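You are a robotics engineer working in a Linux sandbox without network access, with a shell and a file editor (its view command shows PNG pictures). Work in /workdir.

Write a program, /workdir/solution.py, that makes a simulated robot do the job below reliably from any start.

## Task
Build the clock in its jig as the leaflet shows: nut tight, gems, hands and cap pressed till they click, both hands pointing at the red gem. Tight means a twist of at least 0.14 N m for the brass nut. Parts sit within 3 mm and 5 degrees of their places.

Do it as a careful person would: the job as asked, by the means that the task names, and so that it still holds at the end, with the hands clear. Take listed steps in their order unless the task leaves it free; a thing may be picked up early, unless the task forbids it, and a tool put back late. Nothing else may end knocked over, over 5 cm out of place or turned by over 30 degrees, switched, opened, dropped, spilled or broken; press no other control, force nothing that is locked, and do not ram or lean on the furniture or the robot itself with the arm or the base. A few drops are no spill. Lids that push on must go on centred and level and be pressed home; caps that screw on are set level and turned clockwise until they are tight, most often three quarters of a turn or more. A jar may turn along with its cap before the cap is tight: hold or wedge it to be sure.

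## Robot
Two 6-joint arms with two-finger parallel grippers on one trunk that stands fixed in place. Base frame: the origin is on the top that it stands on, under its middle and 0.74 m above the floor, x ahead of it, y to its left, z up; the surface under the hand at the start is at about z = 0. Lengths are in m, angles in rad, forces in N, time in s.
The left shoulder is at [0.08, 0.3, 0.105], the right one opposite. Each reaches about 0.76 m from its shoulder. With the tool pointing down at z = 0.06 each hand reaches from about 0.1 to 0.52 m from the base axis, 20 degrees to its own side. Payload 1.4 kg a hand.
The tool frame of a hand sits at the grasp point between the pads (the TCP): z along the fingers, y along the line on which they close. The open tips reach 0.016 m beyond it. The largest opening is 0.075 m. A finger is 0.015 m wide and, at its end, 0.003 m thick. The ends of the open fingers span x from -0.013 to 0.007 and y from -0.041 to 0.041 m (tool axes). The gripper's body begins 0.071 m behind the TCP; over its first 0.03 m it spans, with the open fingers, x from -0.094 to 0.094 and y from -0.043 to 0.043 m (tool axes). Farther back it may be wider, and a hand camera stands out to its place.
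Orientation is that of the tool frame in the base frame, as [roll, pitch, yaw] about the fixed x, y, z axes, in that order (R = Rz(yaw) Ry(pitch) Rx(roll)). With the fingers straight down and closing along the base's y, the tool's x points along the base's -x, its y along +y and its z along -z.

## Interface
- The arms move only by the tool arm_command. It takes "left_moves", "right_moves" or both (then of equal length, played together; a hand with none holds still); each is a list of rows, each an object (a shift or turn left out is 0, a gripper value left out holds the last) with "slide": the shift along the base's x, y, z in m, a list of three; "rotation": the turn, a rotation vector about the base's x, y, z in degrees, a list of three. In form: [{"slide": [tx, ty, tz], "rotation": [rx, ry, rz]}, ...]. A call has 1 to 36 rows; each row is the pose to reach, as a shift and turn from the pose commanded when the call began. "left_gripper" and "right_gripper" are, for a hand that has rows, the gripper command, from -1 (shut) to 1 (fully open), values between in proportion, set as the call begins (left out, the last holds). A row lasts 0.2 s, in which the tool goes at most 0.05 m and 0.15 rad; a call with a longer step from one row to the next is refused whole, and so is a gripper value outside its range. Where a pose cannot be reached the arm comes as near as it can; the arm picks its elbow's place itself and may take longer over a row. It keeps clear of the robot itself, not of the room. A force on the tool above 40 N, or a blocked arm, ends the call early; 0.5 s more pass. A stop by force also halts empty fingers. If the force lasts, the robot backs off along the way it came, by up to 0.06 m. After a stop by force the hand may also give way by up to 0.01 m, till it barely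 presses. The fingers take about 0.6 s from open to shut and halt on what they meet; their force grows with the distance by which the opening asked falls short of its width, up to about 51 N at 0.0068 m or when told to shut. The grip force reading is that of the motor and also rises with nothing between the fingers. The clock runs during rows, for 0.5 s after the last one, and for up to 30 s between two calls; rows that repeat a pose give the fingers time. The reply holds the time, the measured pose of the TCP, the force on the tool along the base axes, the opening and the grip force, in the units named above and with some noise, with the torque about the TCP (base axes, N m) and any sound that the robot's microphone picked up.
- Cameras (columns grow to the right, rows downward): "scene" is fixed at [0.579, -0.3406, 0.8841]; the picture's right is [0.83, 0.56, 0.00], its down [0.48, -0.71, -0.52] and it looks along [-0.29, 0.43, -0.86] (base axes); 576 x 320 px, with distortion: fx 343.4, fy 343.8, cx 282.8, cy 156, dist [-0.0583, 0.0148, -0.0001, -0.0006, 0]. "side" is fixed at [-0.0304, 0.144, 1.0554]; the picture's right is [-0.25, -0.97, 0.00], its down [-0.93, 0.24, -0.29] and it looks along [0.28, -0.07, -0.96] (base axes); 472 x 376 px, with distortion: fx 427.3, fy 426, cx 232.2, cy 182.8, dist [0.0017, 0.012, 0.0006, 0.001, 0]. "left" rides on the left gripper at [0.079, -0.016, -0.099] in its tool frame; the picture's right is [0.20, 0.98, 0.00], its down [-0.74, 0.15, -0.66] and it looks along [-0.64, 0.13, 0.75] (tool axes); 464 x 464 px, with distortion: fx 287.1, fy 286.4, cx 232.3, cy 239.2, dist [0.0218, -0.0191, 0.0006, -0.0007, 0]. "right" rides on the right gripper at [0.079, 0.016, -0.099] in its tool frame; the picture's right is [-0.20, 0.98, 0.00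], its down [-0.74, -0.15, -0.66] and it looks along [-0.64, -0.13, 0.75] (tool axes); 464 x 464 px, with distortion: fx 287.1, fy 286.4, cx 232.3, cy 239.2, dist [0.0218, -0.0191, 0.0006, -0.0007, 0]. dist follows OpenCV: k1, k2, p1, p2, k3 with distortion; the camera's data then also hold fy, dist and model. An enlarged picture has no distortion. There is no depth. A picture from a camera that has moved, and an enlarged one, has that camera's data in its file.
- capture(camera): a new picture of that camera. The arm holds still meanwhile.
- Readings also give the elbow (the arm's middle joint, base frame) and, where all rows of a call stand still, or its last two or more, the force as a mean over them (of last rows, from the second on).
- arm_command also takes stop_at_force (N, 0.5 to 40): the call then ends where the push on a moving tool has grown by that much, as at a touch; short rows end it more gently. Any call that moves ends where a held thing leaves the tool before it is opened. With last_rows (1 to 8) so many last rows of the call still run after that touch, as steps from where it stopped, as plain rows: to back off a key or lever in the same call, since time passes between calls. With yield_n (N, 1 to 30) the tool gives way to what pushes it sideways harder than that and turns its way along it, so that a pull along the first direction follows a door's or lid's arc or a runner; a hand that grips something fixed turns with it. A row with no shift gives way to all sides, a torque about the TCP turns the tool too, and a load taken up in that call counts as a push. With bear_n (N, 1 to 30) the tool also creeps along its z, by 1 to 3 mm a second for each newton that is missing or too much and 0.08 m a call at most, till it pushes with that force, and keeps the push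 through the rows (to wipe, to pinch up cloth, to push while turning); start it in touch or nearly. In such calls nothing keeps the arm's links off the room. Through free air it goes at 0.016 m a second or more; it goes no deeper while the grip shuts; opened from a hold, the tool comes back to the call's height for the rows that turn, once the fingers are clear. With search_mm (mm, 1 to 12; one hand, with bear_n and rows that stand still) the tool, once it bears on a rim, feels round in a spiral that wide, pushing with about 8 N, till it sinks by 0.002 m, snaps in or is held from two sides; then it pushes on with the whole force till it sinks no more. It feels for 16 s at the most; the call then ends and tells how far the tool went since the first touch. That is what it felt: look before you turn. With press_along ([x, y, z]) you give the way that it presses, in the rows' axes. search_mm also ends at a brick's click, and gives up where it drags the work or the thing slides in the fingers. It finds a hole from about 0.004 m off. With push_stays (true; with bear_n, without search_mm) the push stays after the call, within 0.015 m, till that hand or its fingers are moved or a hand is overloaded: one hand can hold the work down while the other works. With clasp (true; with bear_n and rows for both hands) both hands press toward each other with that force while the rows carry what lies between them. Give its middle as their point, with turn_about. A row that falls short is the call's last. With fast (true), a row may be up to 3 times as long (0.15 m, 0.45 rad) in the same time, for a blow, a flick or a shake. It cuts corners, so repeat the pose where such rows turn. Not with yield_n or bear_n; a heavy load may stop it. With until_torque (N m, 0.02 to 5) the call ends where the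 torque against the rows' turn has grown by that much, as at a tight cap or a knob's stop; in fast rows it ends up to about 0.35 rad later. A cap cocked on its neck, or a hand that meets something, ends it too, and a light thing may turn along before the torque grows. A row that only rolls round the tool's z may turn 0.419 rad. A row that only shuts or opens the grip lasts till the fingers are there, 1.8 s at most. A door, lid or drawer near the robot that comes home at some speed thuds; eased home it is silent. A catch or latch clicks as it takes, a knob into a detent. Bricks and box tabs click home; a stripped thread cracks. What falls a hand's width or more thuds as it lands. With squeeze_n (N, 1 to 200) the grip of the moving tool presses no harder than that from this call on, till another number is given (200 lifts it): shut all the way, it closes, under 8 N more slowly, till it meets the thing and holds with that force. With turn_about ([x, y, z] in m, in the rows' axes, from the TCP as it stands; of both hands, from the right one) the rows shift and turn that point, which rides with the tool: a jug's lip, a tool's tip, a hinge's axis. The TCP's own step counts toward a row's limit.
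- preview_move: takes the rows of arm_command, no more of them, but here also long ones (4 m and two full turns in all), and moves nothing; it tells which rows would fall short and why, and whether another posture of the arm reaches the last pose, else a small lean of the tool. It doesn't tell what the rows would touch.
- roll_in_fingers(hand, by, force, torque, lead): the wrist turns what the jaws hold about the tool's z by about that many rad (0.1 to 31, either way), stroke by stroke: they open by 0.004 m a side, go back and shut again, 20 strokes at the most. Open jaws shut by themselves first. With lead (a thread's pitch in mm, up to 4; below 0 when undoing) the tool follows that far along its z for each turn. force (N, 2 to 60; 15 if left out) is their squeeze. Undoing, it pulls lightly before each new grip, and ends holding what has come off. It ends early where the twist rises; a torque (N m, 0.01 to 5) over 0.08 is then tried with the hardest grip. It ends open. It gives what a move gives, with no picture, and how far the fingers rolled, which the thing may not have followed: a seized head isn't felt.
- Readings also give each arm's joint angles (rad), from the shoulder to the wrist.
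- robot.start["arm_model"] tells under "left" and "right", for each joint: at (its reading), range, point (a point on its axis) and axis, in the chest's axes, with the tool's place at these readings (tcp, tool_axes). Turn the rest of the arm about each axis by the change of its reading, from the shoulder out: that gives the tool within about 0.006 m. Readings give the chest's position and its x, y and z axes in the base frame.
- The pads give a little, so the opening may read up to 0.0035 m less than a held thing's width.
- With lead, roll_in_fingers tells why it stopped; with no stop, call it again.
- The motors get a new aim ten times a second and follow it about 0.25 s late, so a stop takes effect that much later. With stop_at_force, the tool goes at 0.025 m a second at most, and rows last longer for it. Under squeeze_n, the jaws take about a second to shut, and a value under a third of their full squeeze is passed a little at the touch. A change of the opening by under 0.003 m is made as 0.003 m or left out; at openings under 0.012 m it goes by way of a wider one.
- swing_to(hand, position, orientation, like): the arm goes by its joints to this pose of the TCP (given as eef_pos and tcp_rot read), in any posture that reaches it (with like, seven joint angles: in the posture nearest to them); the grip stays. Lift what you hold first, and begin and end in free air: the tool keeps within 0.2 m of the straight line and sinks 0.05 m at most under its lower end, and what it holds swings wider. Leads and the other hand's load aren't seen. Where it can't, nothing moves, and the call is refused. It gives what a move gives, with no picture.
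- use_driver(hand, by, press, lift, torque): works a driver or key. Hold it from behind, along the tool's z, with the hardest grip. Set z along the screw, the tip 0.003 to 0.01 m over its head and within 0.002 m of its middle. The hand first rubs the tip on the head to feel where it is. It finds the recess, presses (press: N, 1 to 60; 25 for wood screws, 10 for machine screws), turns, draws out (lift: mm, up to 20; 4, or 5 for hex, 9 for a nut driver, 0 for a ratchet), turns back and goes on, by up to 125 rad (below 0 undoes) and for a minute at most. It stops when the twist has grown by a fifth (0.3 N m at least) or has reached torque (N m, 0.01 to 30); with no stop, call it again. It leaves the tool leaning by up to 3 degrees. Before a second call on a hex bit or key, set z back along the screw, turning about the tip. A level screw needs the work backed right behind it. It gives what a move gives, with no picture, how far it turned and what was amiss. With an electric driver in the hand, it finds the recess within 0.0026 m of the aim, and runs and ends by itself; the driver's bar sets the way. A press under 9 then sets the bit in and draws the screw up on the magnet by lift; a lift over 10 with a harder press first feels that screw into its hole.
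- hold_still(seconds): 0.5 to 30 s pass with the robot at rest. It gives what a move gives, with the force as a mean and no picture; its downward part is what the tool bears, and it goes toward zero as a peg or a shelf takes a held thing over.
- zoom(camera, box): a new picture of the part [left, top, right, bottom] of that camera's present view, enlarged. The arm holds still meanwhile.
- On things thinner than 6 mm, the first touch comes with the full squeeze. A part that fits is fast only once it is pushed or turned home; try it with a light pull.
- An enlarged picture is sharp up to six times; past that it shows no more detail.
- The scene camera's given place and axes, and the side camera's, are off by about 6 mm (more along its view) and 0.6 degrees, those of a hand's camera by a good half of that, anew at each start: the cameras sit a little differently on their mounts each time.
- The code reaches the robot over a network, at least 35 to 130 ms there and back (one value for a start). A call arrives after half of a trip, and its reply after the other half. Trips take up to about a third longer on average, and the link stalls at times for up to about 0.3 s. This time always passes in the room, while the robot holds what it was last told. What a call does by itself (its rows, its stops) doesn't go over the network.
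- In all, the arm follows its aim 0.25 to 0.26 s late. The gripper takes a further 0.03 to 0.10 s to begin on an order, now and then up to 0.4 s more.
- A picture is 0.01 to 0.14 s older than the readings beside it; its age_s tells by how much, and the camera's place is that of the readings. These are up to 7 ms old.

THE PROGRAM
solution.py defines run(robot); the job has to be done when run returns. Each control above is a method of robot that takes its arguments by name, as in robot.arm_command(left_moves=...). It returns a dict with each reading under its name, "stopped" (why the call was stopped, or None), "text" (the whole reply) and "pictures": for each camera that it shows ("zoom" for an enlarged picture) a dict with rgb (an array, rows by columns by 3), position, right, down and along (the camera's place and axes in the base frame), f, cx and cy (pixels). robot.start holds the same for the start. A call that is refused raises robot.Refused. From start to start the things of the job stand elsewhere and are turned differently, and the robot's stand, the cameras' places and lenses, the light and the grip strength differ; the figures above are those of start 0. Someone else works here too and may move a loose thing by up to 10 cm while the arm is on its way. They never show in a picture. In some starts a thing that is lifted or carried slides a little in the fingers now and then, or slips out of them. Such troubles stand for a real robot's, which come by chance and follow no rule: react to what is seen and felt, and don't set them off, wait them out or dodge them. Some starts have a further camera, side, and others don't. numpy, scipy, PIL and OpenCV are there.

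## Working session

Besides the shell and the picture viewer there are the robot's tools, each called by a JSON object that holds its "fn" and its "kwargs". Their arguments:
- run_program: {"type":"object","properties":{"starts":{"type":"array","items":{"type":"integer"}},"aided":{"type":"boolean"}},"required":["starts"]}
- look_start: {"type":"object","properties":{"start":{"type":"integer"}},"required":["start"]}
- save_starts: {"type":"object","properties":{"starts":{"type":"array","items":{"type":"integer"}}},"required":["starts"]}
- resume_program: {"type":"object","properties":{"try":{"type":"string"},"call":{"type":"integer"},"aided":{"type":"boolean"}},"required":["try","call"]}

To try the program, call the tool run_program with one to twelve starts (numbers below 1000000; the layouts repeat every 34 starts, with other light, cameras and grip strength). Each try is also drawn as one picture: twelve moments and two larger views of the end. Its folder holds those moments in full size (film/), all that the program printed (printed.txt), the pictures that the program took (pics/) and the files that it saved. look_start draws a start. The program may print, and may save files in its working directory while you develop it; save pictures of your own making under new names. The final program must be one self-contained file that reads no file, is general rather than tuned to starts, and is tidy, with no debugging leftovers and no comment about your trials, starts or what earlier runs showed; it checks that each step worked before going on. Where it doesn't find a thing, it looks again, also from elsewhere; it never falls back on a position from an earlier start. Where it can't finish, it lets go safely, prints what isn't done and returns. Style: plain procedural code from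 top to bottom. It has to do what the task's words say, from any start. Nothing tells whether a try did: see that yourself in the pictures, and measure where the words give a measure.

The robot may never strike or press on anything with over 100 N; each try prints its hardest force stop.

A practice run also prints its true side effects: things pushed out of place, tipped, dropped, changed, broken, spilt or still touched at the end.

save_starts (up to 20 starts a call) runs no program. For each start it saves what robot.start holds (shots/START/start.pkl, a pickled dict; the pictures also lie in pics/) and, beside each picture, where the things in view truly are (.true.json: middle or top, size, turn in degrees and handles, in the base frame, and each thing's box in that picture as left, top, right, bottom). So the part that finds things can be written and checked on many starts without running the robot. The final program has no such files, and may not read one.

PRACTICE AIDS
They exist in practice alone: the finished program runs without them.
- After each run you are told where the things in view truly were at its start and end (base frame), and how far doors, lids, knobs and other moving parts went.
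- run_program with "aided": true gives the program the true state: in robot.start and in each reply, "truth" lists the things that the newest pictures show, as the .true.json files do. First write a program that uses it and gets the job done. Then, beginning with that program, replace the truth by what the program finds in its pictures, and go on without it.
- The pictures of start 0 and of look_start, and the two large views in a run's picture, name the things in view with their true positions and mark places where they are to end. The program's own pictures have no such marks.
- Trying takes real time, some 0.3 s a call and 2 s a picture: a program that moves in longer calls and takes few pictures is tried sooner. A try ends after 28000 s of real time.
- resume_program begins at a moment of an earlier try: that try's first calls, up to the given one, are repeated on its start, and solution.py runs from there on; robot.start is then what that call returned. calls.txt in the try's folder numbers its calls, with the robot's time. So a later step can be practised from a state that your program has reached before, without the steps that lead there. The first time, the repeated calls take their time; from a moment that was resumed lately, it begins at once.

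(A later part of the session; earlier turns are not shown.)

View /workdir/v/side0.png

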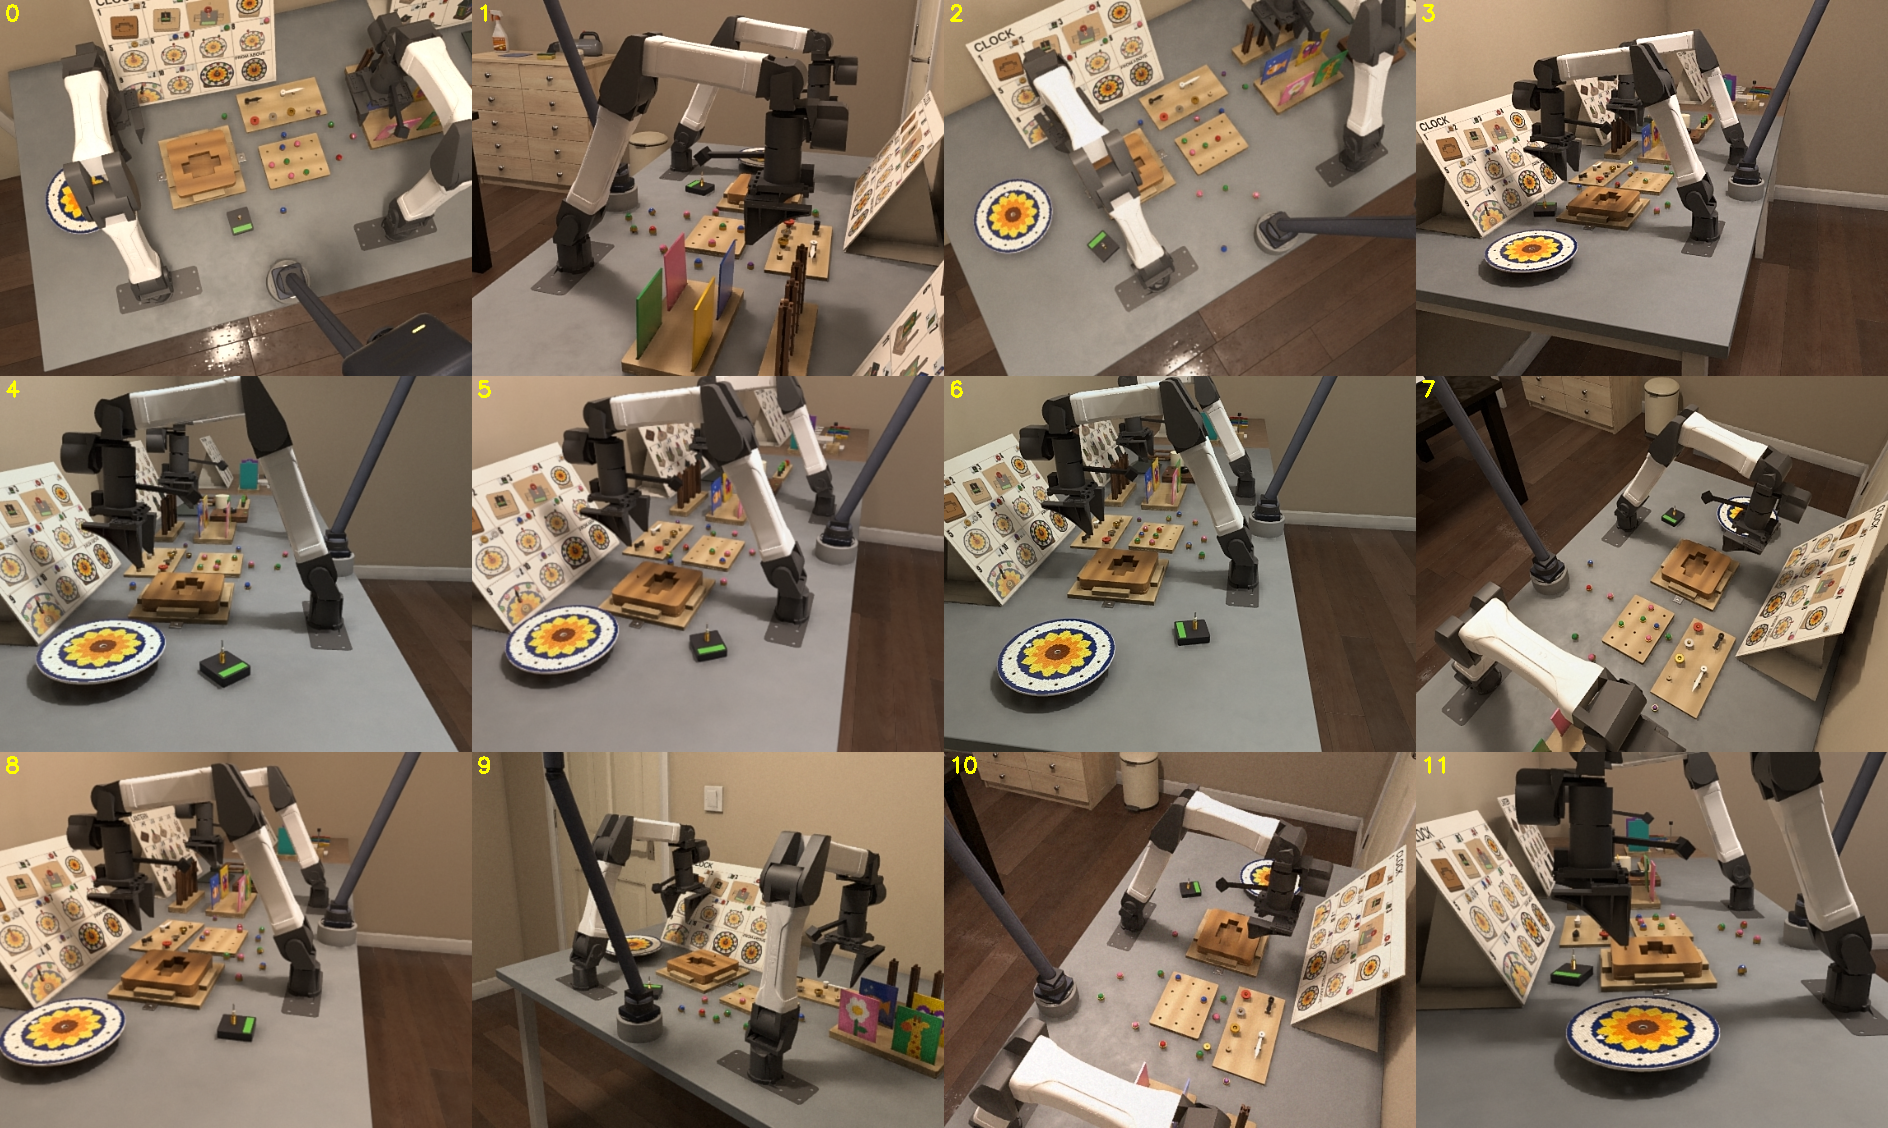

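View /workdir/v/scene0.png

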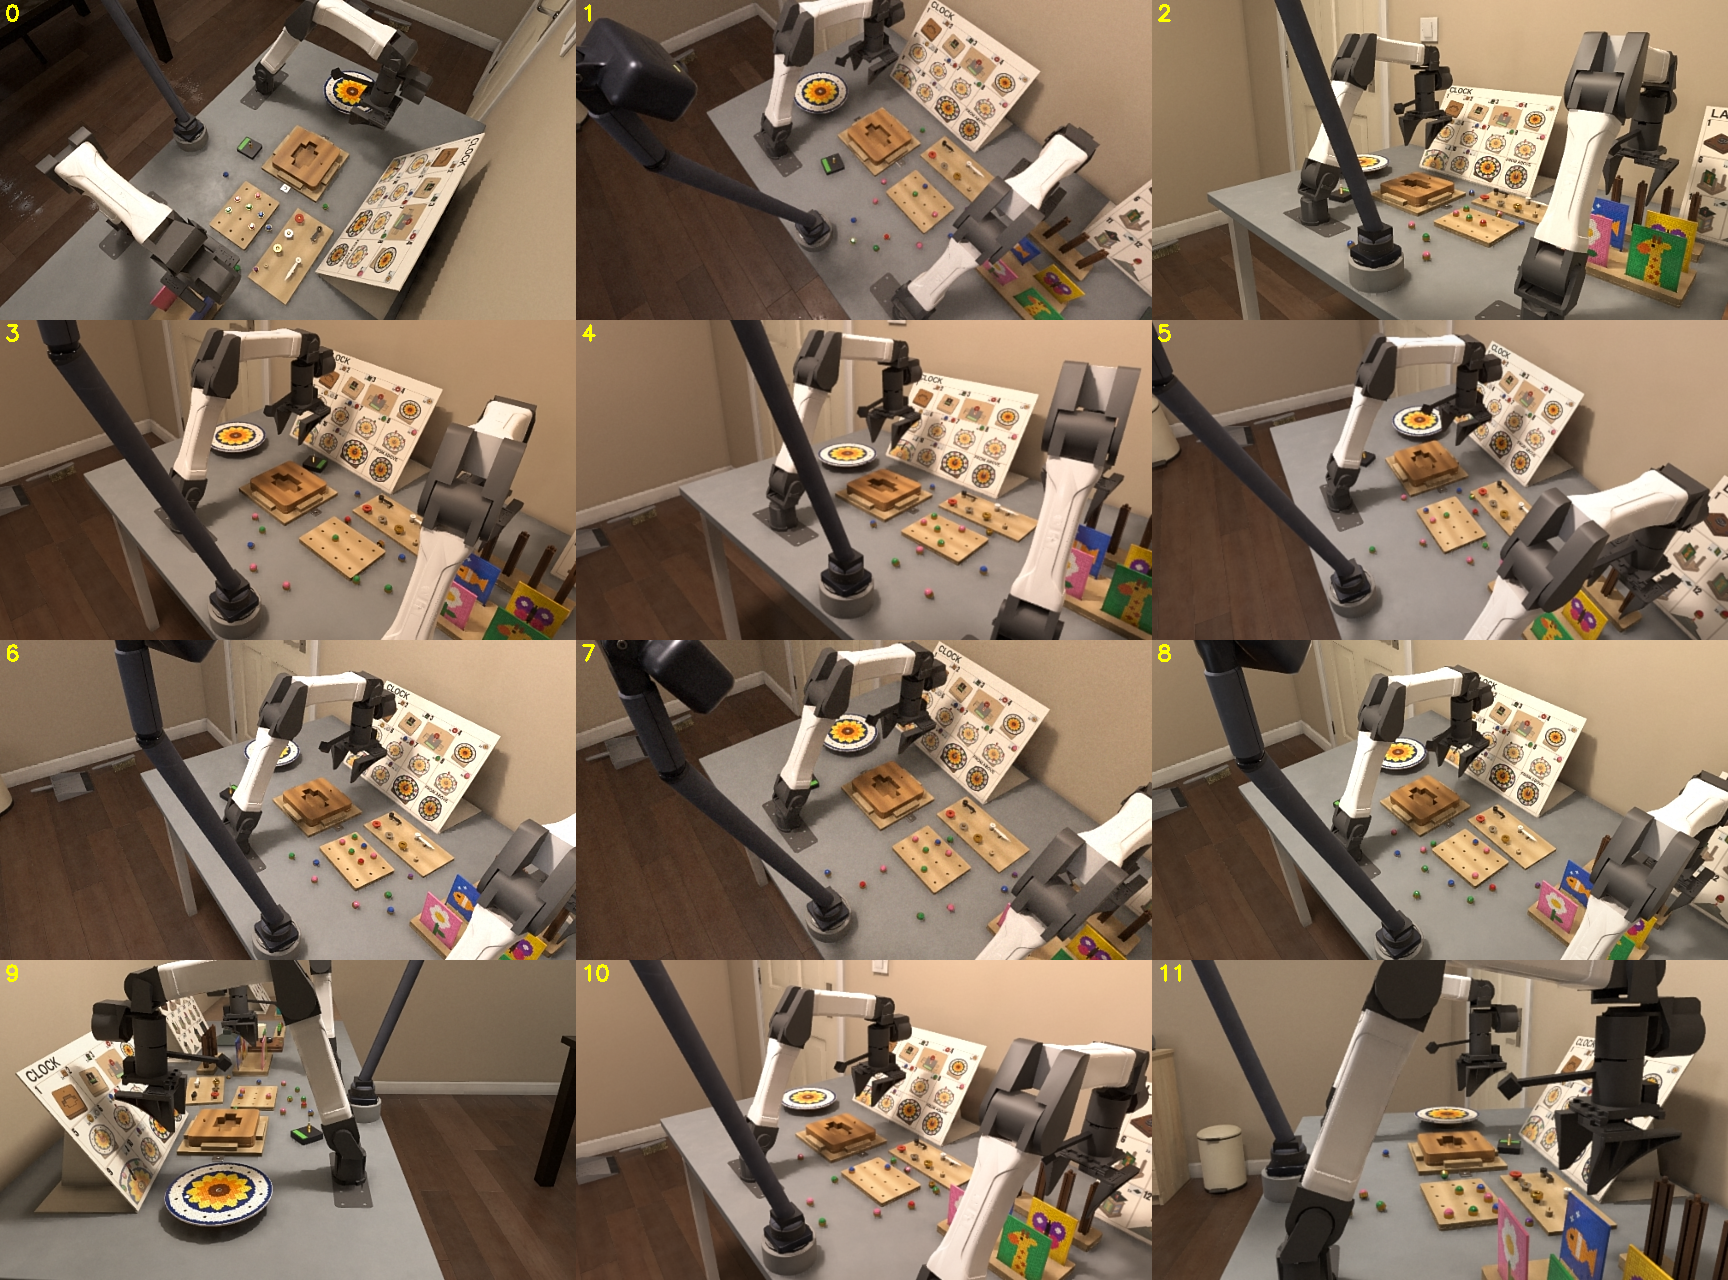

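```bash
cd /workdir; cat > tab.py <<'E'
import json,glob,sys
for s in range(34):
    T={}
    for f in glob.glob(f'shots/{s}/pics/*.true.json'):
        for t in json.load(open(f))['things']:
            T[(t['name'],tuple(t['centre']))]=t
    L=sorted(T.values(),key=lambda t:t['name'])
    out=[]
    for t in L:
        n=''.join(w[0] for w in t['name'].split())
        if 'gem' in t['name']:
            n=t['name'][0].upper()
            out.append(f"{n}({t['centre'][0]*1000:.0f},{t['centre'][1]*1000:.0f}{'' if t['tilt']==0 else ',t%d'%t['tilt']})")
        else:
            out.append(f"{n}({t['centre'][0]*1000:.0f},{t['centre'][1]*1000:.0f},{t['centre'][2]*1000:.0f},{t['yaw']:.0f}{'' if t['tilt']==0 else ',t%d'%t['tilt']})")
    print(s,' '.join(sorted(out,key=lambda o:o[0].isupper())))
E
python3 tab.py
```

```text
0 bn(422,-135,22,-90) cc(407,-207,14,-137) cd(325,429,32,-76) cm(172,71,27,-88) hh(482,-48,22,180) mh(482,-158,22,-180) rw(422,-35,20,-90) sw(422,-85,19,-90) B(171,-41,t31) B(332,-85) G(292,-85) G(365,-231,t31) G(252,-125) P(332,-125) P(319,-276,t31) P(292,-45)
1 bn(428,-121,22,-88) cc(381,-209,6,-121) cd(296,395,32,-88) cm(167,146,27,-105) hh(485,-31,22,-178) mh(488,-141,22,-178) rw(424,-21,20,-88) sw(426,-71,19,-88) B(107,-36,t31) B(332,-85) G(292,-85) G(105,-135,t31) G(69,-82) P(292,-165) P(201,-200,t31) P(250,4)
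2 bn(422,-35,22,-90) cc(463,-159,6,12) cd(370,524,32,-97) cm(193,373,27,105) hh(482,52,22,180) mh(482,-58,22,-180) rw(422,65,20,-90) sw(422,15,19,-90) B(35,125,t31) B(446,126) G(292,15) G(393,-185,t31) G(165,34) P(375,-12,t31) P(108,-22) P(292,55)
3 bn(425,-64,22,-92) cc(404,-176,6,-19,t125) cd(383,532,32,-97) cm(485,277,27,20) hh(489,21,22,178) mh(484,-89,22,178) rw(429,36,20,-92) sw(427,-14,19,-92) B(137,131,t31) B(469,99) G(292,15) G(272,-152) G(240,-94) P(365,-60,t90) P(120,-10) P(204,203)
4 bn(422,-35,22,-90) cc(409,-172,6,13) cd(422,475,32,-90) cm(233,482,27,-136) hh(482,52,22,180) mh(482,-58,22,-180) rw(422,65,20,-90) sw(422,15,19,-90) B(211,143,t31) B(469,165) G(292,15) G(140,6,t31) G(252,-25) P(332,-25) P(116,-100,t31) P(292,55)
5 bn(426,48,22,-89) cd(420,546,32,-88) cm(182,458,27,-144) hh(484,137,22,-179) mh(487,27,22,-179) rw(424,148,20,-89) sw(425,98,19,-89) B(252,155) B(373,190) B(360,-47) G(292,115) G(332,-10,t31) G(81,102) P(275,-32,t31) P(199,67,t31) P(223,235)
6 bn(422,65,22,-90) cc(375,-14,6,21) cd(365,631,32,-100) cm(153,512,27,107) hh(482,152,22,180) mh(482,42,22,-180) rw(422,165,20,-90) sw(422,115,19,-90) B(204,145,t31) B(337,119) G(297,121) G(287,-28,t31) G(164,197) P(335,79) P(204,-10,t31) P(300,161)
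7 bn(422,-35,22,-90) cc(427,-158,6,104) cd(383,499,32,-72) cm(173,398,27,-7) hh(482,52,22,180) mh(482,-58,22,-180) rw(422,65,20,-90) sw(422,15,19,-90) B(61,102,t31) B(332,15) G(292,15) G(170,-109,t31) G(252,-25) P(332,-25) P(239,-132,t31) P(292,55)
8 bn(398,71,22,-94) cc(352,-77,6,125) cd(422,575,32,-90) cm(160,477,27,-88) hh(465,154,22,176) mh(456,44,22,176) rw(406,171,20,-94) sw(402,121,19,-94) B(158,223,t31) B(332,115) G(179,137,t31) G(114,88,t31) G(199,-4) P(332,75) P(252,35) P(197,291)
9 bn(423,-192,22,-81) cc(398,-279,6,83,t125) cd(302,401,32,-67) cm(144,133,27,125) hh(469,-97,22,-171) mh(485,-206,22,-171) rw(407,-94,20,-81) sw(415,-143,19,-81) B(133,6,t31) B(332,-85) G(191,-89,t31) G(152,-89) G(171,-164) P(332,-125) P(215,-216) P(207,-1)
10 bn(422,65,22,-90) cc(438,-54,6,88) cd(387,599,32,-101) cm(166,488,27,120) hh(482,152,22,180) mh(482,42,22,-180) rw(422,165,20,-90) sw(422,115,19,-90) B(252,155) B(332,115) G(204,158,t31) G(367,-18,t31) G(96,40) P(372,87,t31) P(206,-2) P(189,298)
11 bn(422,-135,22,-90) cc(385,-194,6,95) cd(380,414,32,-68) cm(480,160,27,157) hh(482,-48,22,180) mh(482,-158,22,-180) rw(422,-35,20,-90) sw(422,-85,19,-90) B(185,165,t31) B(338,-84) G(298,-86) G(302,-165) G(159,-103,t31) P(340,-124) P(262,-167) P(131,-52,t31)
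12 bn(425,-136,22,-89) cc(457,-197,14,-23) cd(402,365,32,-108) cm(128,66,27,148) hh(484,-47,22,-179) mh(485,-157,22,-179) rw(424,-36,20,-89) sw(424,-86,19,-89) B(199,29,t31) B(332,-85) G(292,-85) G(123,-140,t31) G(252,-125) P(371,4,t31) P(341,-262) P(301,1)
13 bn(422,-135,22,-90) cc(385,-203,6,-34) cd(407,360,32,-83) cm(129,157,27,42) hh(482,-48,22,180) mh(482,-158,22,-180) rw(422,-35,20,-90) sw(422,-85,19,-90) B(107,52,t31) B(332,-85) G(208,57,t31) G(92,-32,t31) G(252,-125) P(332,-125) P(176,-132) P(167,24)
14 bn(414,-151,22,-88) cc(382,-187,6,75) cd(384,398,32,-121) cm(135,194,27,-179) hh(471,-62,22,-178) mh(475,-171,22,-178) rw(410,-51,20,-88) sw(412,-101,19,-88) B(98,53,t31) B(380,-66,t180) G(292,-85) G(202,-137,t31) G(110,-17) P(332,-125) P(212,-187,t134) P(199,7)
15 bn(430,36,22,-86) cc(379,27,6,-99) cd(417,601,32,-101) cm(234,500,27,-128) hh(485,127,22,-176) mh(492,18,22,-176) rw(424,136,20,-86) sw(427,86,19,-86) B(163,241,t31) B(332,115) G(292,115) G(283,-68,t31) G(164,28) P(332,75) P(203,-64,t31) P(143,289)
16 bn(422,-85,22,-90) cc(385,-213,6,-88) cd(340,478,32,-116) cm(178,168,27,27) hh(482,2,22,180) mh(482,-108,22,-180) rw(422,15,20,-90) sw(422,-35,19,-90) B(227,73,t118) B(332,-35) G(292,-35) G(186,-149,t31) G(87,-4) P(332,-75) P(243,-200,t31) P(239,57,t90)
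17 bn(422,65,22,-90) cc(370,15,6,105) cd(344,590,32,-118) cm(196,402,27,128) hh(482,152,22,180) mh(482,42,22,-180) rw(422,165,20,-90) sw(422,115,19,-90) B(206,240,t116) B(332,115) G(292,115) G(186,5,t31) G(111,91) P(332,75) P(121,183,t31) P(178,121)
18 bn(396,-115,22,-88) cc(398,-165,24,-88) cd(343,417,32,-57) cm(146,101,27,38) hh(452,-25,22,-178) mh(457,-135,22,-178) rw(391,-15,20,-88) sw(393,-65,19,-88) B(196,-12,t31) B(332,-85) G(110,-2,t31) G(126,-122,t31) G(140,-55) P(332,-125) P(161,-162) P(315,-9)
19 bn(422,-235,22,-90) cc(414,-351,6,-165) cd(399,236,32,-94) cm(146,217,27,163) hh(482,-148,22,180) mh(482,-258,22,-180) rw(422,-135,20,-90) sw(422,-185,19,-90) B(174,-51,t31) B(332,-185) G(380,-163,t31) G(292,-265) G(252,-225) P(362,-268,t31) P(172,-125) P(306,-98)
20 bn(430,-136,22,-91) cc(417,-263,6,-9) cd(419,325,32,-86) cm(237,345,27,-39) hh(492,-50,22,179) mh(490,-160,22,179) rw(432,-36,20,-91) sw(431,-86,19,-91) B(162,-35) B(244,-70) G(204,-73) G(210,-153) G(167,-115) P(247,-110) P(170,-155) P(343,-37,t31)
21 bn(422,-35,22,-90) cc(362,-105,6,-61) cd(387,493,32,-77) cm(220,398,27,99) hh(482,52,22,180) mh(482,-58,22,-180) rw(422,65,20,-90) sw(422,15,19,-90) B(149,94,t31) B(332,15) G(292,15) G(292,-65) G(184,80,t31) P(332,-25) P(190,-127,t31) P(292,55)
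22 bn(428,-70,22,-91) cc(449,-135,14,-76) cd(402,462,32,-102) cm(127,166,27,132) hh(489,16,22,179) mh(487,-94,22,179) rw(430,30,20,-91) sw(429,-20,19,-91) B(170,98,t31) B(329,-30) G(289,-31) G(168,-161,t31) G(119,15) P(378,-75,t31) P(272,-195) P(191,-22)
23 bn(431,-29,22,-88) cc(439,-117,14,69) cd(417,528,32,-100) cm(140,490,27,-80) hh(489,60,22,-178) mh(492,-50,22,-178) rw(428,71,20,-88) sw(430,21,19,-88) B(73,59,t31) B(380,34,t31) G(292,15) G(197,-145,t31) G(136,-63) P(332,-25) P(252,-65) P(187,87)
24 bn(428,-149,22,-93) cc(364,-239,6,149) cd(410,390,32,-103) cm(196,182,27,61) hh(492,-64,22,177) mh(487,-174,22,177) rw(433,-49,20,-93) sw(430,-99,19,-93) B(96,-8,t31) B(342,-94) G(203,-110,t31) G(81,-143,t31) G(115,-61) P(339,-134) P(295,-169) P(145,66)
25 bn(417,-49,22,-87) cc(395,-174,6,134) cd(385,483,32,-85) cm(215,437,27,-13) hh(472,41,22,-177) mh(478,-69,22,-177) rw(412,51,20,-87) sw(414,1,19,-87) B(252,55) B(332,15) G(292,15) G(384,-72,t119) G(273,-128,t90) P(230,-141,t31) P(243,-124,t90) P(51,133)
26 bn(420,-26,22,-85) cc(453,-120,14,-73) cd(390,510,32,-118) cm(497,299,27,85) hh(472,66,22,-175) mh(482,-44,22,-175) rw(412,73,20,-85) sw(416,23,19,-85) B(200,165,t31) B(332,15) G(165,116,t31) G(198,-125) G(252,-25) P(251,-138,t31) P(195,66) P(260,92)
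27 bn(463,-183,22,-66) cc(366,-190,6,61) cd(352,416,32,-91) cm(182,203,27,83) hh(483,-78,22,-156) mh(527,-179,22,-156) rw(423,-91,20,-66) sw(443,-137,19,-66) B(157,-21,t31) B(332,-85) G(292,-85) G(359,-231,t31) G(209,-164) P(332,-125) P(121,-150,t31) P(233,9,t90)
28 bn(422,-85,22,-90) cc(408,-213,6,-7) cd(386,418,32,-58) cm(168,130,27,62) hh(482,2,22,180) mh(482,-108,22,-180) rw(422,15,20,-90) sw(422,-35,19,-90) B(256,60,t31) B(325,-34) G(285,-34) G(183,-59,t31) G(135,-89) P(326,-74) P(201,-69,t180) P(302,67)
29 bn(417,-93,22,-87) cc(439,-145,14,5) cd(428,482,32,-92) cm(186,480,27,-32) hh(471,-2,22,-177) mh(478,-112,22,-177) rw(411,7,20,-87) sw(414,-43,19,-87) B(67,166,t31) B(338,36) G(298,36) G(224,-99,t31) G(170,40) P(338,-4) P(159,-53,t31) P(298,76)
30 bn(427,-39,22,-88) cc(398,-146,6,174) cd(431,457,32,-89) cm(198,387,27,8) hh(484,50,22,-178) mh(488,-60,22,-178) rw(424,61,20,-88) sw(425,11,19,-88) B(240,98,t31) B(332,15) G(292,15) G(175,-21,t31) G(368,-92) P(332,-25) P(116,-1,t31) P(109,200)
31 bn(420,-104,22,-92) cc(440,-142,14,-13) cd(365,394,32,-102) cm(195,360,27,67) hh(483,-19,22,178) mh(480,-129,22,178) rw(423,-4,20,-92) sw(422,-54,19,-92) B(170,57,t31) B(332,-35) G(292,-35) G(265,-196,t31) G(252,-75) P(332,-75) P(93,26,t31) P(309,72,t90)
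32 bn(423,89,22,-92) cd(394,610,32,-75) cm(174,529,27,62) hh(485,175,22,178) mh(482,65,22,178) rw(426,189,20,-92) sw(424,139,19,-92) B(210,224,t31) B(352,94) B(342,15) G(119,110,t31) G(163,66,t31) G(191,24) G(250,199) P(347,54) P(202,265)
33 bn(438,-23,22,-91) cc(437,-73,24,-91) cd(351,505,32,-106) cm(492,307,27,121) hh(499,64,22,179) mh(497,-46,22,179) rw(439,77,20,-91) sw(438,27,19,-91) B(180,44,t31) B(332,15) G(117,133,t31) G(222,-137,t31) G(182,-28) P(332,-25) P(141,0) P(235,105)
```

```bash
cd /workdir; cat > solution.py <<'E'
import numpy as np
def run(robot):
    print([m for m in dir(robot) if not m.startswith('_')])
    print(robot.start.get('truth'))
    for box in ([85,0,185,80],[180,0,280,80],[100,40,200,120],[190,30,290,110],[150,120,250,215],[230,70,335,140],[250,120,350,195],[220,200,290,245]):
        r=robot.zoom(camera='side',box=box)
        print(r['text'])
        print({k:(v.shape if k=='rgb' else v) for k,v in r['pictures']['zoom'].items()})
    print(r.keys())
    r=robot.arm_command(left_moves=[{'slide':[0,0,0.02]},{'slide':[0,0,0.04]}])
    print(r['text']); print(r.keys(), r['pictures'].keys())
    r=robot.capture(camera='left')
    print(r['text']); print(r.keys(), r['pictures'].keys())
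    r=robot.preview_move(left_moves=[{'slide':[0,-0.3,0.02]},{'slide':[0.4,0,0.04]}])
    print(r)
E
```

```text
(no output)
```

{"fn": "run_program", "kwargs": {"starts": [0], "aided": true}}

```text
start 0: the program ran to its end; ended at 2 s after 11 calls; force stops 0; side effects: none; picture: runs/003_start0/film.png
truly, at the start (base frame, m): clock movement middle [0.172, 0.071, 0.027], turned -88.0 degrees; rubber washer middle [0.422, -0.035, 0.02], turned -90.0 degrees; clock dial middle [0.325, 0.429, 0.032], turned -76.0 degrees; steel washer middle [0.422, -0.085, 0.019], turned -90.0 degrees; brass nut middle [0.422, -0.135, 0.022], turned -90.0 degrees; hour hand middle [0.482, -0.048, 0.022], turned 180.0 degrees; minute hand middle [0.482, -0.158, 0.022], turned -180.0 degrees; centre cap middle [0.407, -0.207, 0.014], turned -137.0 degrees; green gem middle [0.292, -0.085, 0.017], turned -90.0 degrees; pink gem middle [0.332, -0.125, 0.017], turned -90.0 degrees; blue gem middle [0.171, -0.041, 0.008], turned 39.0 degrees; green gem middle [0.365, -0.231, 0.008], turned 16.0 degrees; pink gem middle [0.319, -0.276, 0.008], turned -114.0 degrees; blue gem middle [0.332, -0.085, 0.017], turned -90.0 degrees; green gem middle [0.252, -0.125, 0.017], turned -90.0 degrees; pink gem middle [0.292, -0.045, 0.017], turned -90.0 degrees
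truly, at the end (base frame, m): clock movement middle [0.172, 0.071, 0.027], turned -88.0 degrees; rubber washer middle [0.422, -0.035, 0.02], turned -90.0 degrees; clock dial middle [0.325, 0.429, 0.032], turned -76.0 degrees; steel washer middle [0.422, -0.085, 0.019], turned -90.0 degrees; brass nut middle [0.422, -0.135, 0.022], turned -90.0 degrees; hour hand middle [0.482, -0.048, 0.022], turned 180.0 degrees; minute hand middle [0.482, -0.158, 0.022], turned -180.0 degrees; centre cap middle [0.407, -0.207, 0.014], turned -137.0 degrees; green gem middle [0.292, -0.085, 0.017], turned -90.0 degrees; pink gem middle [0.332, -0.125, 0.017], turned -90.0 degrees; blue gem middle [0.171, -0.041, 0.008], turned 39.0 degrees; green gem middle [0.365, -0.231, 0.008], turned 16.0 degrees; pink gem middle [0.319, -0.276, 0.008], turned -114.0 degrees; blue gem middle [0.332, -0.085, 0.017], turned -90.0 degrees; green gem middle [0.252, -0.125, 0.017], turned -90.0 degrees; pink gem middle [0.292, -0.045, 0.017], turned -90.0 degrees
ere)', 'left hand would fall short': 'row 1, 2 (row 1: joint 4 at its end (1 is at the shoulder); short by 0.269 m and 0.0 rad; no clear posture reaches the last pose from here)', 'truth': [{'name': 'clock movement', 'centre': [0.172, 0.071, 0.027], 'size': [0.054, 0.06, 0.054], 'yaw': -88.0, 'tilt': 0, 'foot_top_z': [0.0, 0.055]}, {'name': 'rubber washer', 'centre': [0.422, -0.035, 0.02], 'size': [0.024, 0.024, 0.004], 'yaw': -90.0, 'tilt': 0, 'foot_top_z': [0.018, 0.022]}, {'name': 'clock dial', 'centre': [0.325, 0.429, 0.032], 'size': [0.19, 0.19, 0.004], 'yaw': -76.0, 'tilt': 0, 'foot_top_z': [0.03, 0.034]}, {'name': 'steel washer', 'centre': [0.422, -0.085, 0.019], 'size': [0.022, 0.022, 0.002], 'yaw': -90.0, 'tilt': 0, 'foot_top_z': [0.018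, 0.02]}, {'name': 'brass nut', 'centre': [0.422, -0.135, 0.022], 'size': [0.022, 0.022, 0.008], 'yaw': -90.0, 'tilt': 0, 'foot_top_z': [0.018, 0.026]}, {'name': 'hour hand', 'centre': [0.482, -0.048, 0.022], 'size': [0.014, 0.049, 0.008], 'yaw': 180.0, 'tilt': 0, 'foot_top_z': [0.018, 0.026]}, {'name': 'minute hand', 'centre': [0.482, -0.158, 0.022], 'size': [0.014, 0.069, 0.008], 'yaw': -180.0, 'tilt': 0, 'foot_top_z': [0.018, 0.026]}, {'name': 'centre cap', 'centre': [0.407, -0.207, 0.014], 'size': [0.013, 0.013, 0.012], 'yaw': -137.0, 'tilt': 0, 'foot_top_z': [0.008, 0.02]}, {'name': 'green gem', 'centre': [0.292, -0.085, 0.017], 'size': [0.016, 0.016, 0.017], 'yaw': -90.0, 'tilt': 0, 'foot_top_z': [0.008, 0.026]}, {'name': 'pink gem', 'centre': [0.332, -0.125, 0.017], 'size': [0.016, 0.016, 0.017], 'yaw': -90.0, 'tilt': 0, 'foot_top_z': [0.008, 0.026]}, {'name': 'blue gem', 'centre': [0.171, -0.041, 0.008], 'size': [0.016, 0.016, 0.017], 'yaw': 39.0, 'tilt': 31, 'foot_top_z': [-0.005, 0.021]}, {'name': 'green gem', 'centre': [0.365, -0.231, 0.008], 'size': [0.016, 0.016, 0.017], 'yaw': 16.0, 'tilt': 31, 'foot_top_z': [-0.004, 0.02]}, {'name': 'pink gem', 'centre': [0.319, -0.276, 0.008], 'size': [0.016, 0.016, 0.017], 'yaw': -114.0, 'tilt': 31, 'foot_top_z': [-0.004, 0.02]}, {'name': 'blue gem', 'centre': [0.332, -0.085, 0.017], 'size': [0.016, 0.016, 0.017], 'yaw': -90.0, 'tilt': 0, 'foot_top_z': [0.008, 0.026]}, {'name': 'green gem', 'centre': [0.252, -0.125, 0.017], 'size': [0.016, 0.016, 0.017], 'yaw': -90.0, 'tilt': 0, 'foot_top_z': [0.008, 0.026]}, {'name': 'pink gem', 'centre': [0.292, -0.045, 0.017], 'size': [0.016, 0.016, 0.017], 'yaw': -90.0, 'tilt': 0, 'foot_top_z': [0.008, 0.026]}], 'pictures': {}}
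```

```bash
cd /workdir; ls -R runs/003_start0; cut -c1-400 runs/003_start0/printed.txt | grep -v "^left_\|^right_\|^chest" | head -60; cat runs/003_start0/calls.txt; python3 -c "
import cv2,glob,numpy as np
fs=sorted(glob.glob('runs/003_start0/pics/*zoom*.png'))
for f in fs: print(f,cv2.imread(f).shape)
"
```

```text
runs/003_start0:
calls.txt
film
film.png
pics
printed.txt
solution.py

runs/003_start0/film:
00_0s.png
01_0s.png
02_0s.png
03_0s.png
04_0s.png
05_0s.png
06_2s.png
07_2s.png
08_2s.png
09_2s.png
10_2s.png
11_2s.png

runs/003_start0/pics:
000_left.json
000_left.png
000_right.json
000_right.png
000_scene.json
000_scene.png
000_side.json
000_side.png
001_zoom.json
001_zoom.png
002_zoom.json
002_zoom.png
003_zoom.json
003_zoom.png
004_zoom.json
004_zoom.png
005_zoom.json
005_zoom.png
006_zoom.json
006_zoom.png
007_zoom.json
007_zoom.png
008_zoom.json
008_zoom.png
010_left.json
010_left.png
['Refused', 'start']
[{'name': 'clock movement', 'centre': [0.172, 0.071, 0.027], 'size': [0.054, 0.06, 0.054], 'yaw': -88.0, 'tilt': 0, 'foot_top_z': [0.0, 0.055]}, {'name': 'rubber washer', 'centre': [0.422, -0.035, 0.02], 'size': [0.024, 0.024, 0.004], 'yaw': -90.0, 'tilt': 0, 'foot_top_z': [0.018, 0.022]}, {'name': 'clock dial', 'centre': [0.325, 0.429, 0.032], 'size': [0.19, 0.19, 0.004], 'yaw': -76.0, 'tilt': 0,
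4.69 times; it has an f, cx and cy of its own
{'position': array([-0.0304,  0.144 ,  1.0554]), 'right': array([-0.2541, -0.9672,  0.    ]), 'down': array([-0.9265,  0.2435, -0.2868]), 'along': array([ 0.2774, -0.0729, -0.958 ]), 'f': 2004.7, 'cx': 692.4, 'cy': 860.3, 'age_s': 0.1, 'rgb': (376, 472, 3)}
4.69 times; it has an f, cx and cy of its own
{'position': array([-0.0304,  0.144 ,  1.0554]), 'right': array([-0.2541, -0.9672,  0.    ]), 'down': array([-0.9265,  0.2435, -0.2868]), 'along': array([ 0.2774, -0.0729, -0.958 ]), 'f': 2002.7, 'cx': 246.5, 'cy': 859.4, 'age_s': 0.094, 'rgb': (376, 472, 3)}
4.69 times; it has an f, cx and cy of its own
{'position': array([-0.0304,  0.144 ,  1.0554]), 'right': array([-0.2541, -0.9672,  0.    ]), 'down': array([-0.9265,  0.2435, -0.2868]), 'along': array([ 0.2774, -0.0729, -0.958 ]), 'f': 2002.7, 'cx': 621.5, 'cy': 671.5, 'age_s': 0.097, 'rgb': (376, 472, 3)}
4.69 times; it has an f, cx and cy of its own
{'position': array([-0.0304,  0.144 ,  1.0554]), 'right': array([-0.2541, -0.9672,  0.    ]), 'down': array([-0.9265,  0.2435, -0.2868]), 'along': array([ 0.2774, -0.0729, -0.958 ]), 'f': 2002.7, 'cx': 199.6, 'cy': 718.6, 'age_s': 0.111, 'rgb': (376, 472, 3)}
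3.95 times; it has an f, cx and cy of its own
{'position': array([-0.0304,  0.144 ,  1.0554]), 'right': array([-0.2541, -0.9672,  0.    ]), 'down': array([-0.9265,  0.2435, -0.2868]), 'along': array([ 0.2774, -0.0729, -0.958 ]), 'f': 1686.4, 'cx': 363.1, 'cy': 248.7, 'age_s': 0.114, 'rgb': (376, 472, 3)}
4.50 times; it has an f, cx and cy of its own
{'position': array([-0.0304,  0.144 ,  1.0554]), 'right': array([-0.2541, -0.9672,  0.    ]), 'down': array([-0.9265,  0.2435, -0.2868]), 'along': array([ 0.2774, -0.0729, -0.958 ]), 'f': 1921.2, 'cx': 9.9, 'cy': 539.1, 'age_s': 0.117, 'rgb': (376, 472, 3)}
4.72 times; it has an f, cx and cy of its own
{'position': array([-0.0304,  0.144 ,  1.0554]), 'right': array([-0.2541, -0.9672,  0.    ]), 'down': array([-0.9265,  0.2435, -0.2868]), 'along': array([ 0.2774, -0.0729, -0.958 ]), 'f': 2017.7, 'cx': -84.0, 'cy': 307.9, 'age_s': 0.121, 'rgb': (376, 472, 3)}
6.75 times; it has an f, cx and cy of its own
{'position': array([-0.0304,  0.144 ,  1.0554]), 'right': array([-0.2541, -0.9672,  0.    ]), 'down': array([-0.9265,  0.2435, -0.2868]), 'along': array([ 0.2774, -0.0729, -0.958 ]), 'f': 2884.1, 'cx': 82.1, 'cy': -80.7, 'age_s': 0.114, 'rgb': (376, 472, 3)}
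dict_keys(['stopped', 'text', '6.75 times; it has an f, cx and cy of its own', 'truth', 'pictures'])
clock: 1.5
left joints allow a turn about the tool's z of: [2.094, -2.094]
dict_keys(['stopped', 'text', 'clock', 'left_eef_pos', 'left_tcp_rot', 'left_contact_force', 'left_wrist_torque', 'left_finger_gap', 'left_grasp_force', 'left_joint angles', 'left_elbow', 'right_eef_pos', 'right_tcp_rot', 'right_contact_force', 'right_wrist_torque', 'right_finger_gap', 'right_grasp_force', 'right_joint angles', 'right_elbow', "left joints allow a turn about the tool's z of", 'ches
taken
dict_keys(['stopped', 'text', 'taken', 'truth', 'pictures']) dict_keys(['left'])
{'stopped': None, 'text': 'left hand would fall short: row 1, 2 (row 1: joint 4 at its end (1 is at the shoulder); short by 0.269 m and 0.0 rad; no clear posture reaches the last pose from here)', 'left hand would fall short': 'row 1, 2 (row 1: joint 4 at its end (1 is at the shoulder); short by 0.269 m and 0.0 rad; no clear posture reaches the last pose from here)', 'truth': [{'name': 'clock move
1 0.1 s zoom
2 0.1 s zoom
3 0.2 s zoom
4 0.3 s zoom
5 0.4 s zoom
6 0.4 s zoom
7 0.5 s zoom
8 0.6 s zoom
9 1.5 s arm_command
10 1.6 s capture
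11 1.7 s preview_move
runs/003_start0/pics/001_zoom.png (376, 472, 3)
runs/003_start0/pics/002_zoom.png (376, 472, 3)
runs/003_start0/pics/003_zoom.png (376, 472, 3)
runs/003_start0/pics/004_zoom.png (376, 472, 3)
runs/003_start0/pics/005_zoom.png (376, 472, 3)
runs/003_start0/pics/006_zoom.png (376, 472, 3)
runs/003_start0/pics/007_zoom.png (376, 472, 3)
runs/003_start0/pics/008_zoom.png (376, 472, 3)
```

```bash
cd /workdir; cat > mont.py <<'E'
import cv2,glob,numpy as np,sys,os
def mont(fs,out,cols=4,scale=1.0,label=True):
    ims=[]
    for f in fs:
        a=cv2.imread(f) if isinstance(f,str) else f
        if scale!=1: a=cv2.resize(a,None,fx=scale,fy=scale,interpolation=cv2.INTER_AREA if scale<1 else cv2.INTER_CUBIC)
        if label and isinstance(f,str): cv2.putText(a,os.path.basename(f)[:-4],(3,14),0,0.45,(0,255,255),1)
        ims.append(a)
    H=max(a.shape[0] for a in ims); W=max(a.shape[1] for a in ims)
    rows=(len(ims)+cols-1)//cols
    M=np.zeros((rows*H,cols*W,3),np.uint8)
    for i,a in enumerate(ims):
        r,c=divmod(i,cols); M[r*H:r*H+a.shape[0],c*W:c*W+a.shape[1]]=a
    cv2.imwrite(out,M)
if __name__=='__main__':
    out=sys.argv[1]; cols=int(sys.argv[2]); scale=float(sys.argv[3])
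    mont(sys.argv[4:],out,cols,scale)
E
python3 mont.py v/a.png 4 1 runs/003_start0/pics/*zoom.png
```

```text
(no output)
```

View /workdir/v/a.png

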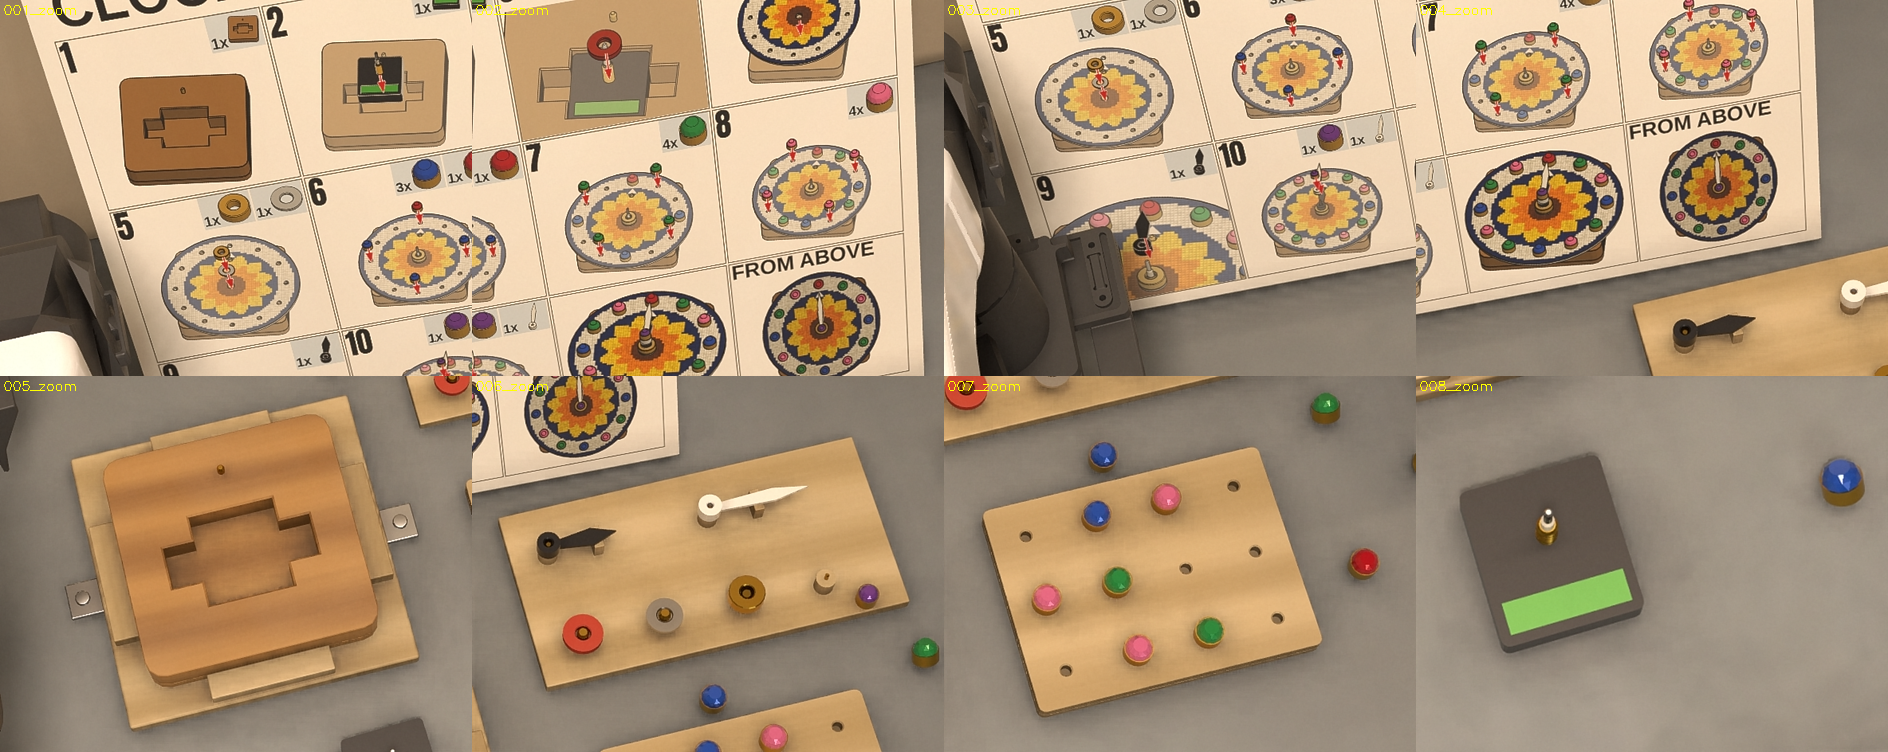

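```bash
cd /workdir; cat > lib0.py <<'E'
import numpy as np, pickle
from scipy.spatial.transform import Rotation as Rot
S={}
def upd(r):
    for k,v in r.items():
        if k.startswith(('left_','right_')) or k=='clock': S[k]=v
    return r
def pose(h):
    return np.array(S[h+'_eef_pos']),Rot.from_euler('xyz',S[h+'_tcp_rot']).as_matrix()
def down(yaw=0,pitch=0):
    # yaw: heading of the hand (camera behind); pitch>0 leans the fingers back towards the camera side
    R0=np.array([[-1,0,0],[0,1,0],[0,0,-1.]])
    return Rot.from_euler('z',yaw,degrees=True).as_matrix()@Rot.from_euler('y',pitch,degrees=True).as_matrix()@R0
def rel(robot,h,d,rv=(0,0,0),step=0.04,hold=1,**kw):
    d=np.array(d,float); rv=np.array(rv,float)
    n=int(max(1,np.ceil(np.linalg.norm(d)/step),np.ceil(np.linalg.norm(rv)/0.13)))
    rows=[{'slide':list(d*min(i,n)/n),'rotation':list(np.degrees(rv)*min(i,n)/n)} for i in range(1,n+1+hold)]
    return upd(robot.arm_command(**{h+'_moves':rows},**kw))
def goto(robot,h,p,R,**kw):
    p0,R0=pose(h)
    r=rel(robot,h,np.array(p)-p0,Rot.from_matrix(R@R0.T).as_rotvec(),**kw)
    p1,R1=pose(h)
    print(h,'goto',np.round(p,3),'err mm',np.round((p1-p)*1000,1),'deg',np.round(Rot.from_matrix(R1@R.T).as_rotvec(degrees=True),2),'F',S[h+'_contact_force'],r['stopped'])
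    return r
def proj(c,P):
    d=np.array(P)-c['position']; z=d@c['along']
    return np.array([c['cx']+c['f']*(d@c['right'])/z,c['cy']+c['f']*(d@c['down'])/z])
def zoom_at(robot,h,uv,w):
    u=float(np.clip(uv[0],w/2,464-w/2)); v=float(np.clip(uv[1],w/2,464-w/2))
    return robot.zoom(camera=h,box=[u-w/2,v-w/2,u+w/2,v+w/2])['pictures']['zoom']
E
cat lib0.py > solution.py; cat >> solution.py <<'E'
def run(robot):
    upd(robot.start)
    h='left'
    goto(robot,h,[0.40,0.3,0.2],down())
    goto(robot,h,[0.38,0.15,0.22],down(0,-35))
    c=robot.capture(camera=h)['pictures'][h]
    goto(robot,h,[0.38,0.15,0.30],down(0,-30))
    c=robot.capture(camera=h)['pictures'][h]
    for v in (60,160,260):
        for u in (110,230,350):
            zoom_at(robot,h,(u,v),130)
    goto(robot,h,[0.33,0.13,0.15],down(0,0))
    c=robot.capture(camera=h)['pictures'][h]
    goto(robot,h,[0.33,0.13,0.10],down(0,0))
    c=robot.capture(camera=h)['pictures'][h]
    goto(robot,h,[0.33,0.43,0.15],down(0,0))
    c=robot.capture(camera=h)['pictures'][h]
    goto(robot,h,[0.36,0.43,0.12],down(0,25))
    c=robot.capture(camera=h)['pictures'][h]
    zoom_at(robot,h,proj(c,[0.325,0.429,0.034]),150)
    for i in range(4):
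        goto(robot,h,[0.36,0.43,0.12],down(0,25))
    for d in ([0.001,0,0],[0.001,0,0],[0.001,0,0],[0.001,0,0],[-0.001,0,0],[-0.001,0,0],[-0.001,0,0],[-0.001,0,0],[-0.001,0,0],[-0.001,0,0],[0,0.001,0],[0,0.001,0],[0,0.001,0],[0,0.001,0],[0,-0.001,0],[0,-0.001,0],[0,-0.001,0],[0,-0.001,0],[0,-0.001,0]):
        p0,_=pose(h); rel(robot,h,d); print(d,np.round((pose(h)[0]-p0)*1000,1),S['clock'])
E
```

```text
(no output)
```

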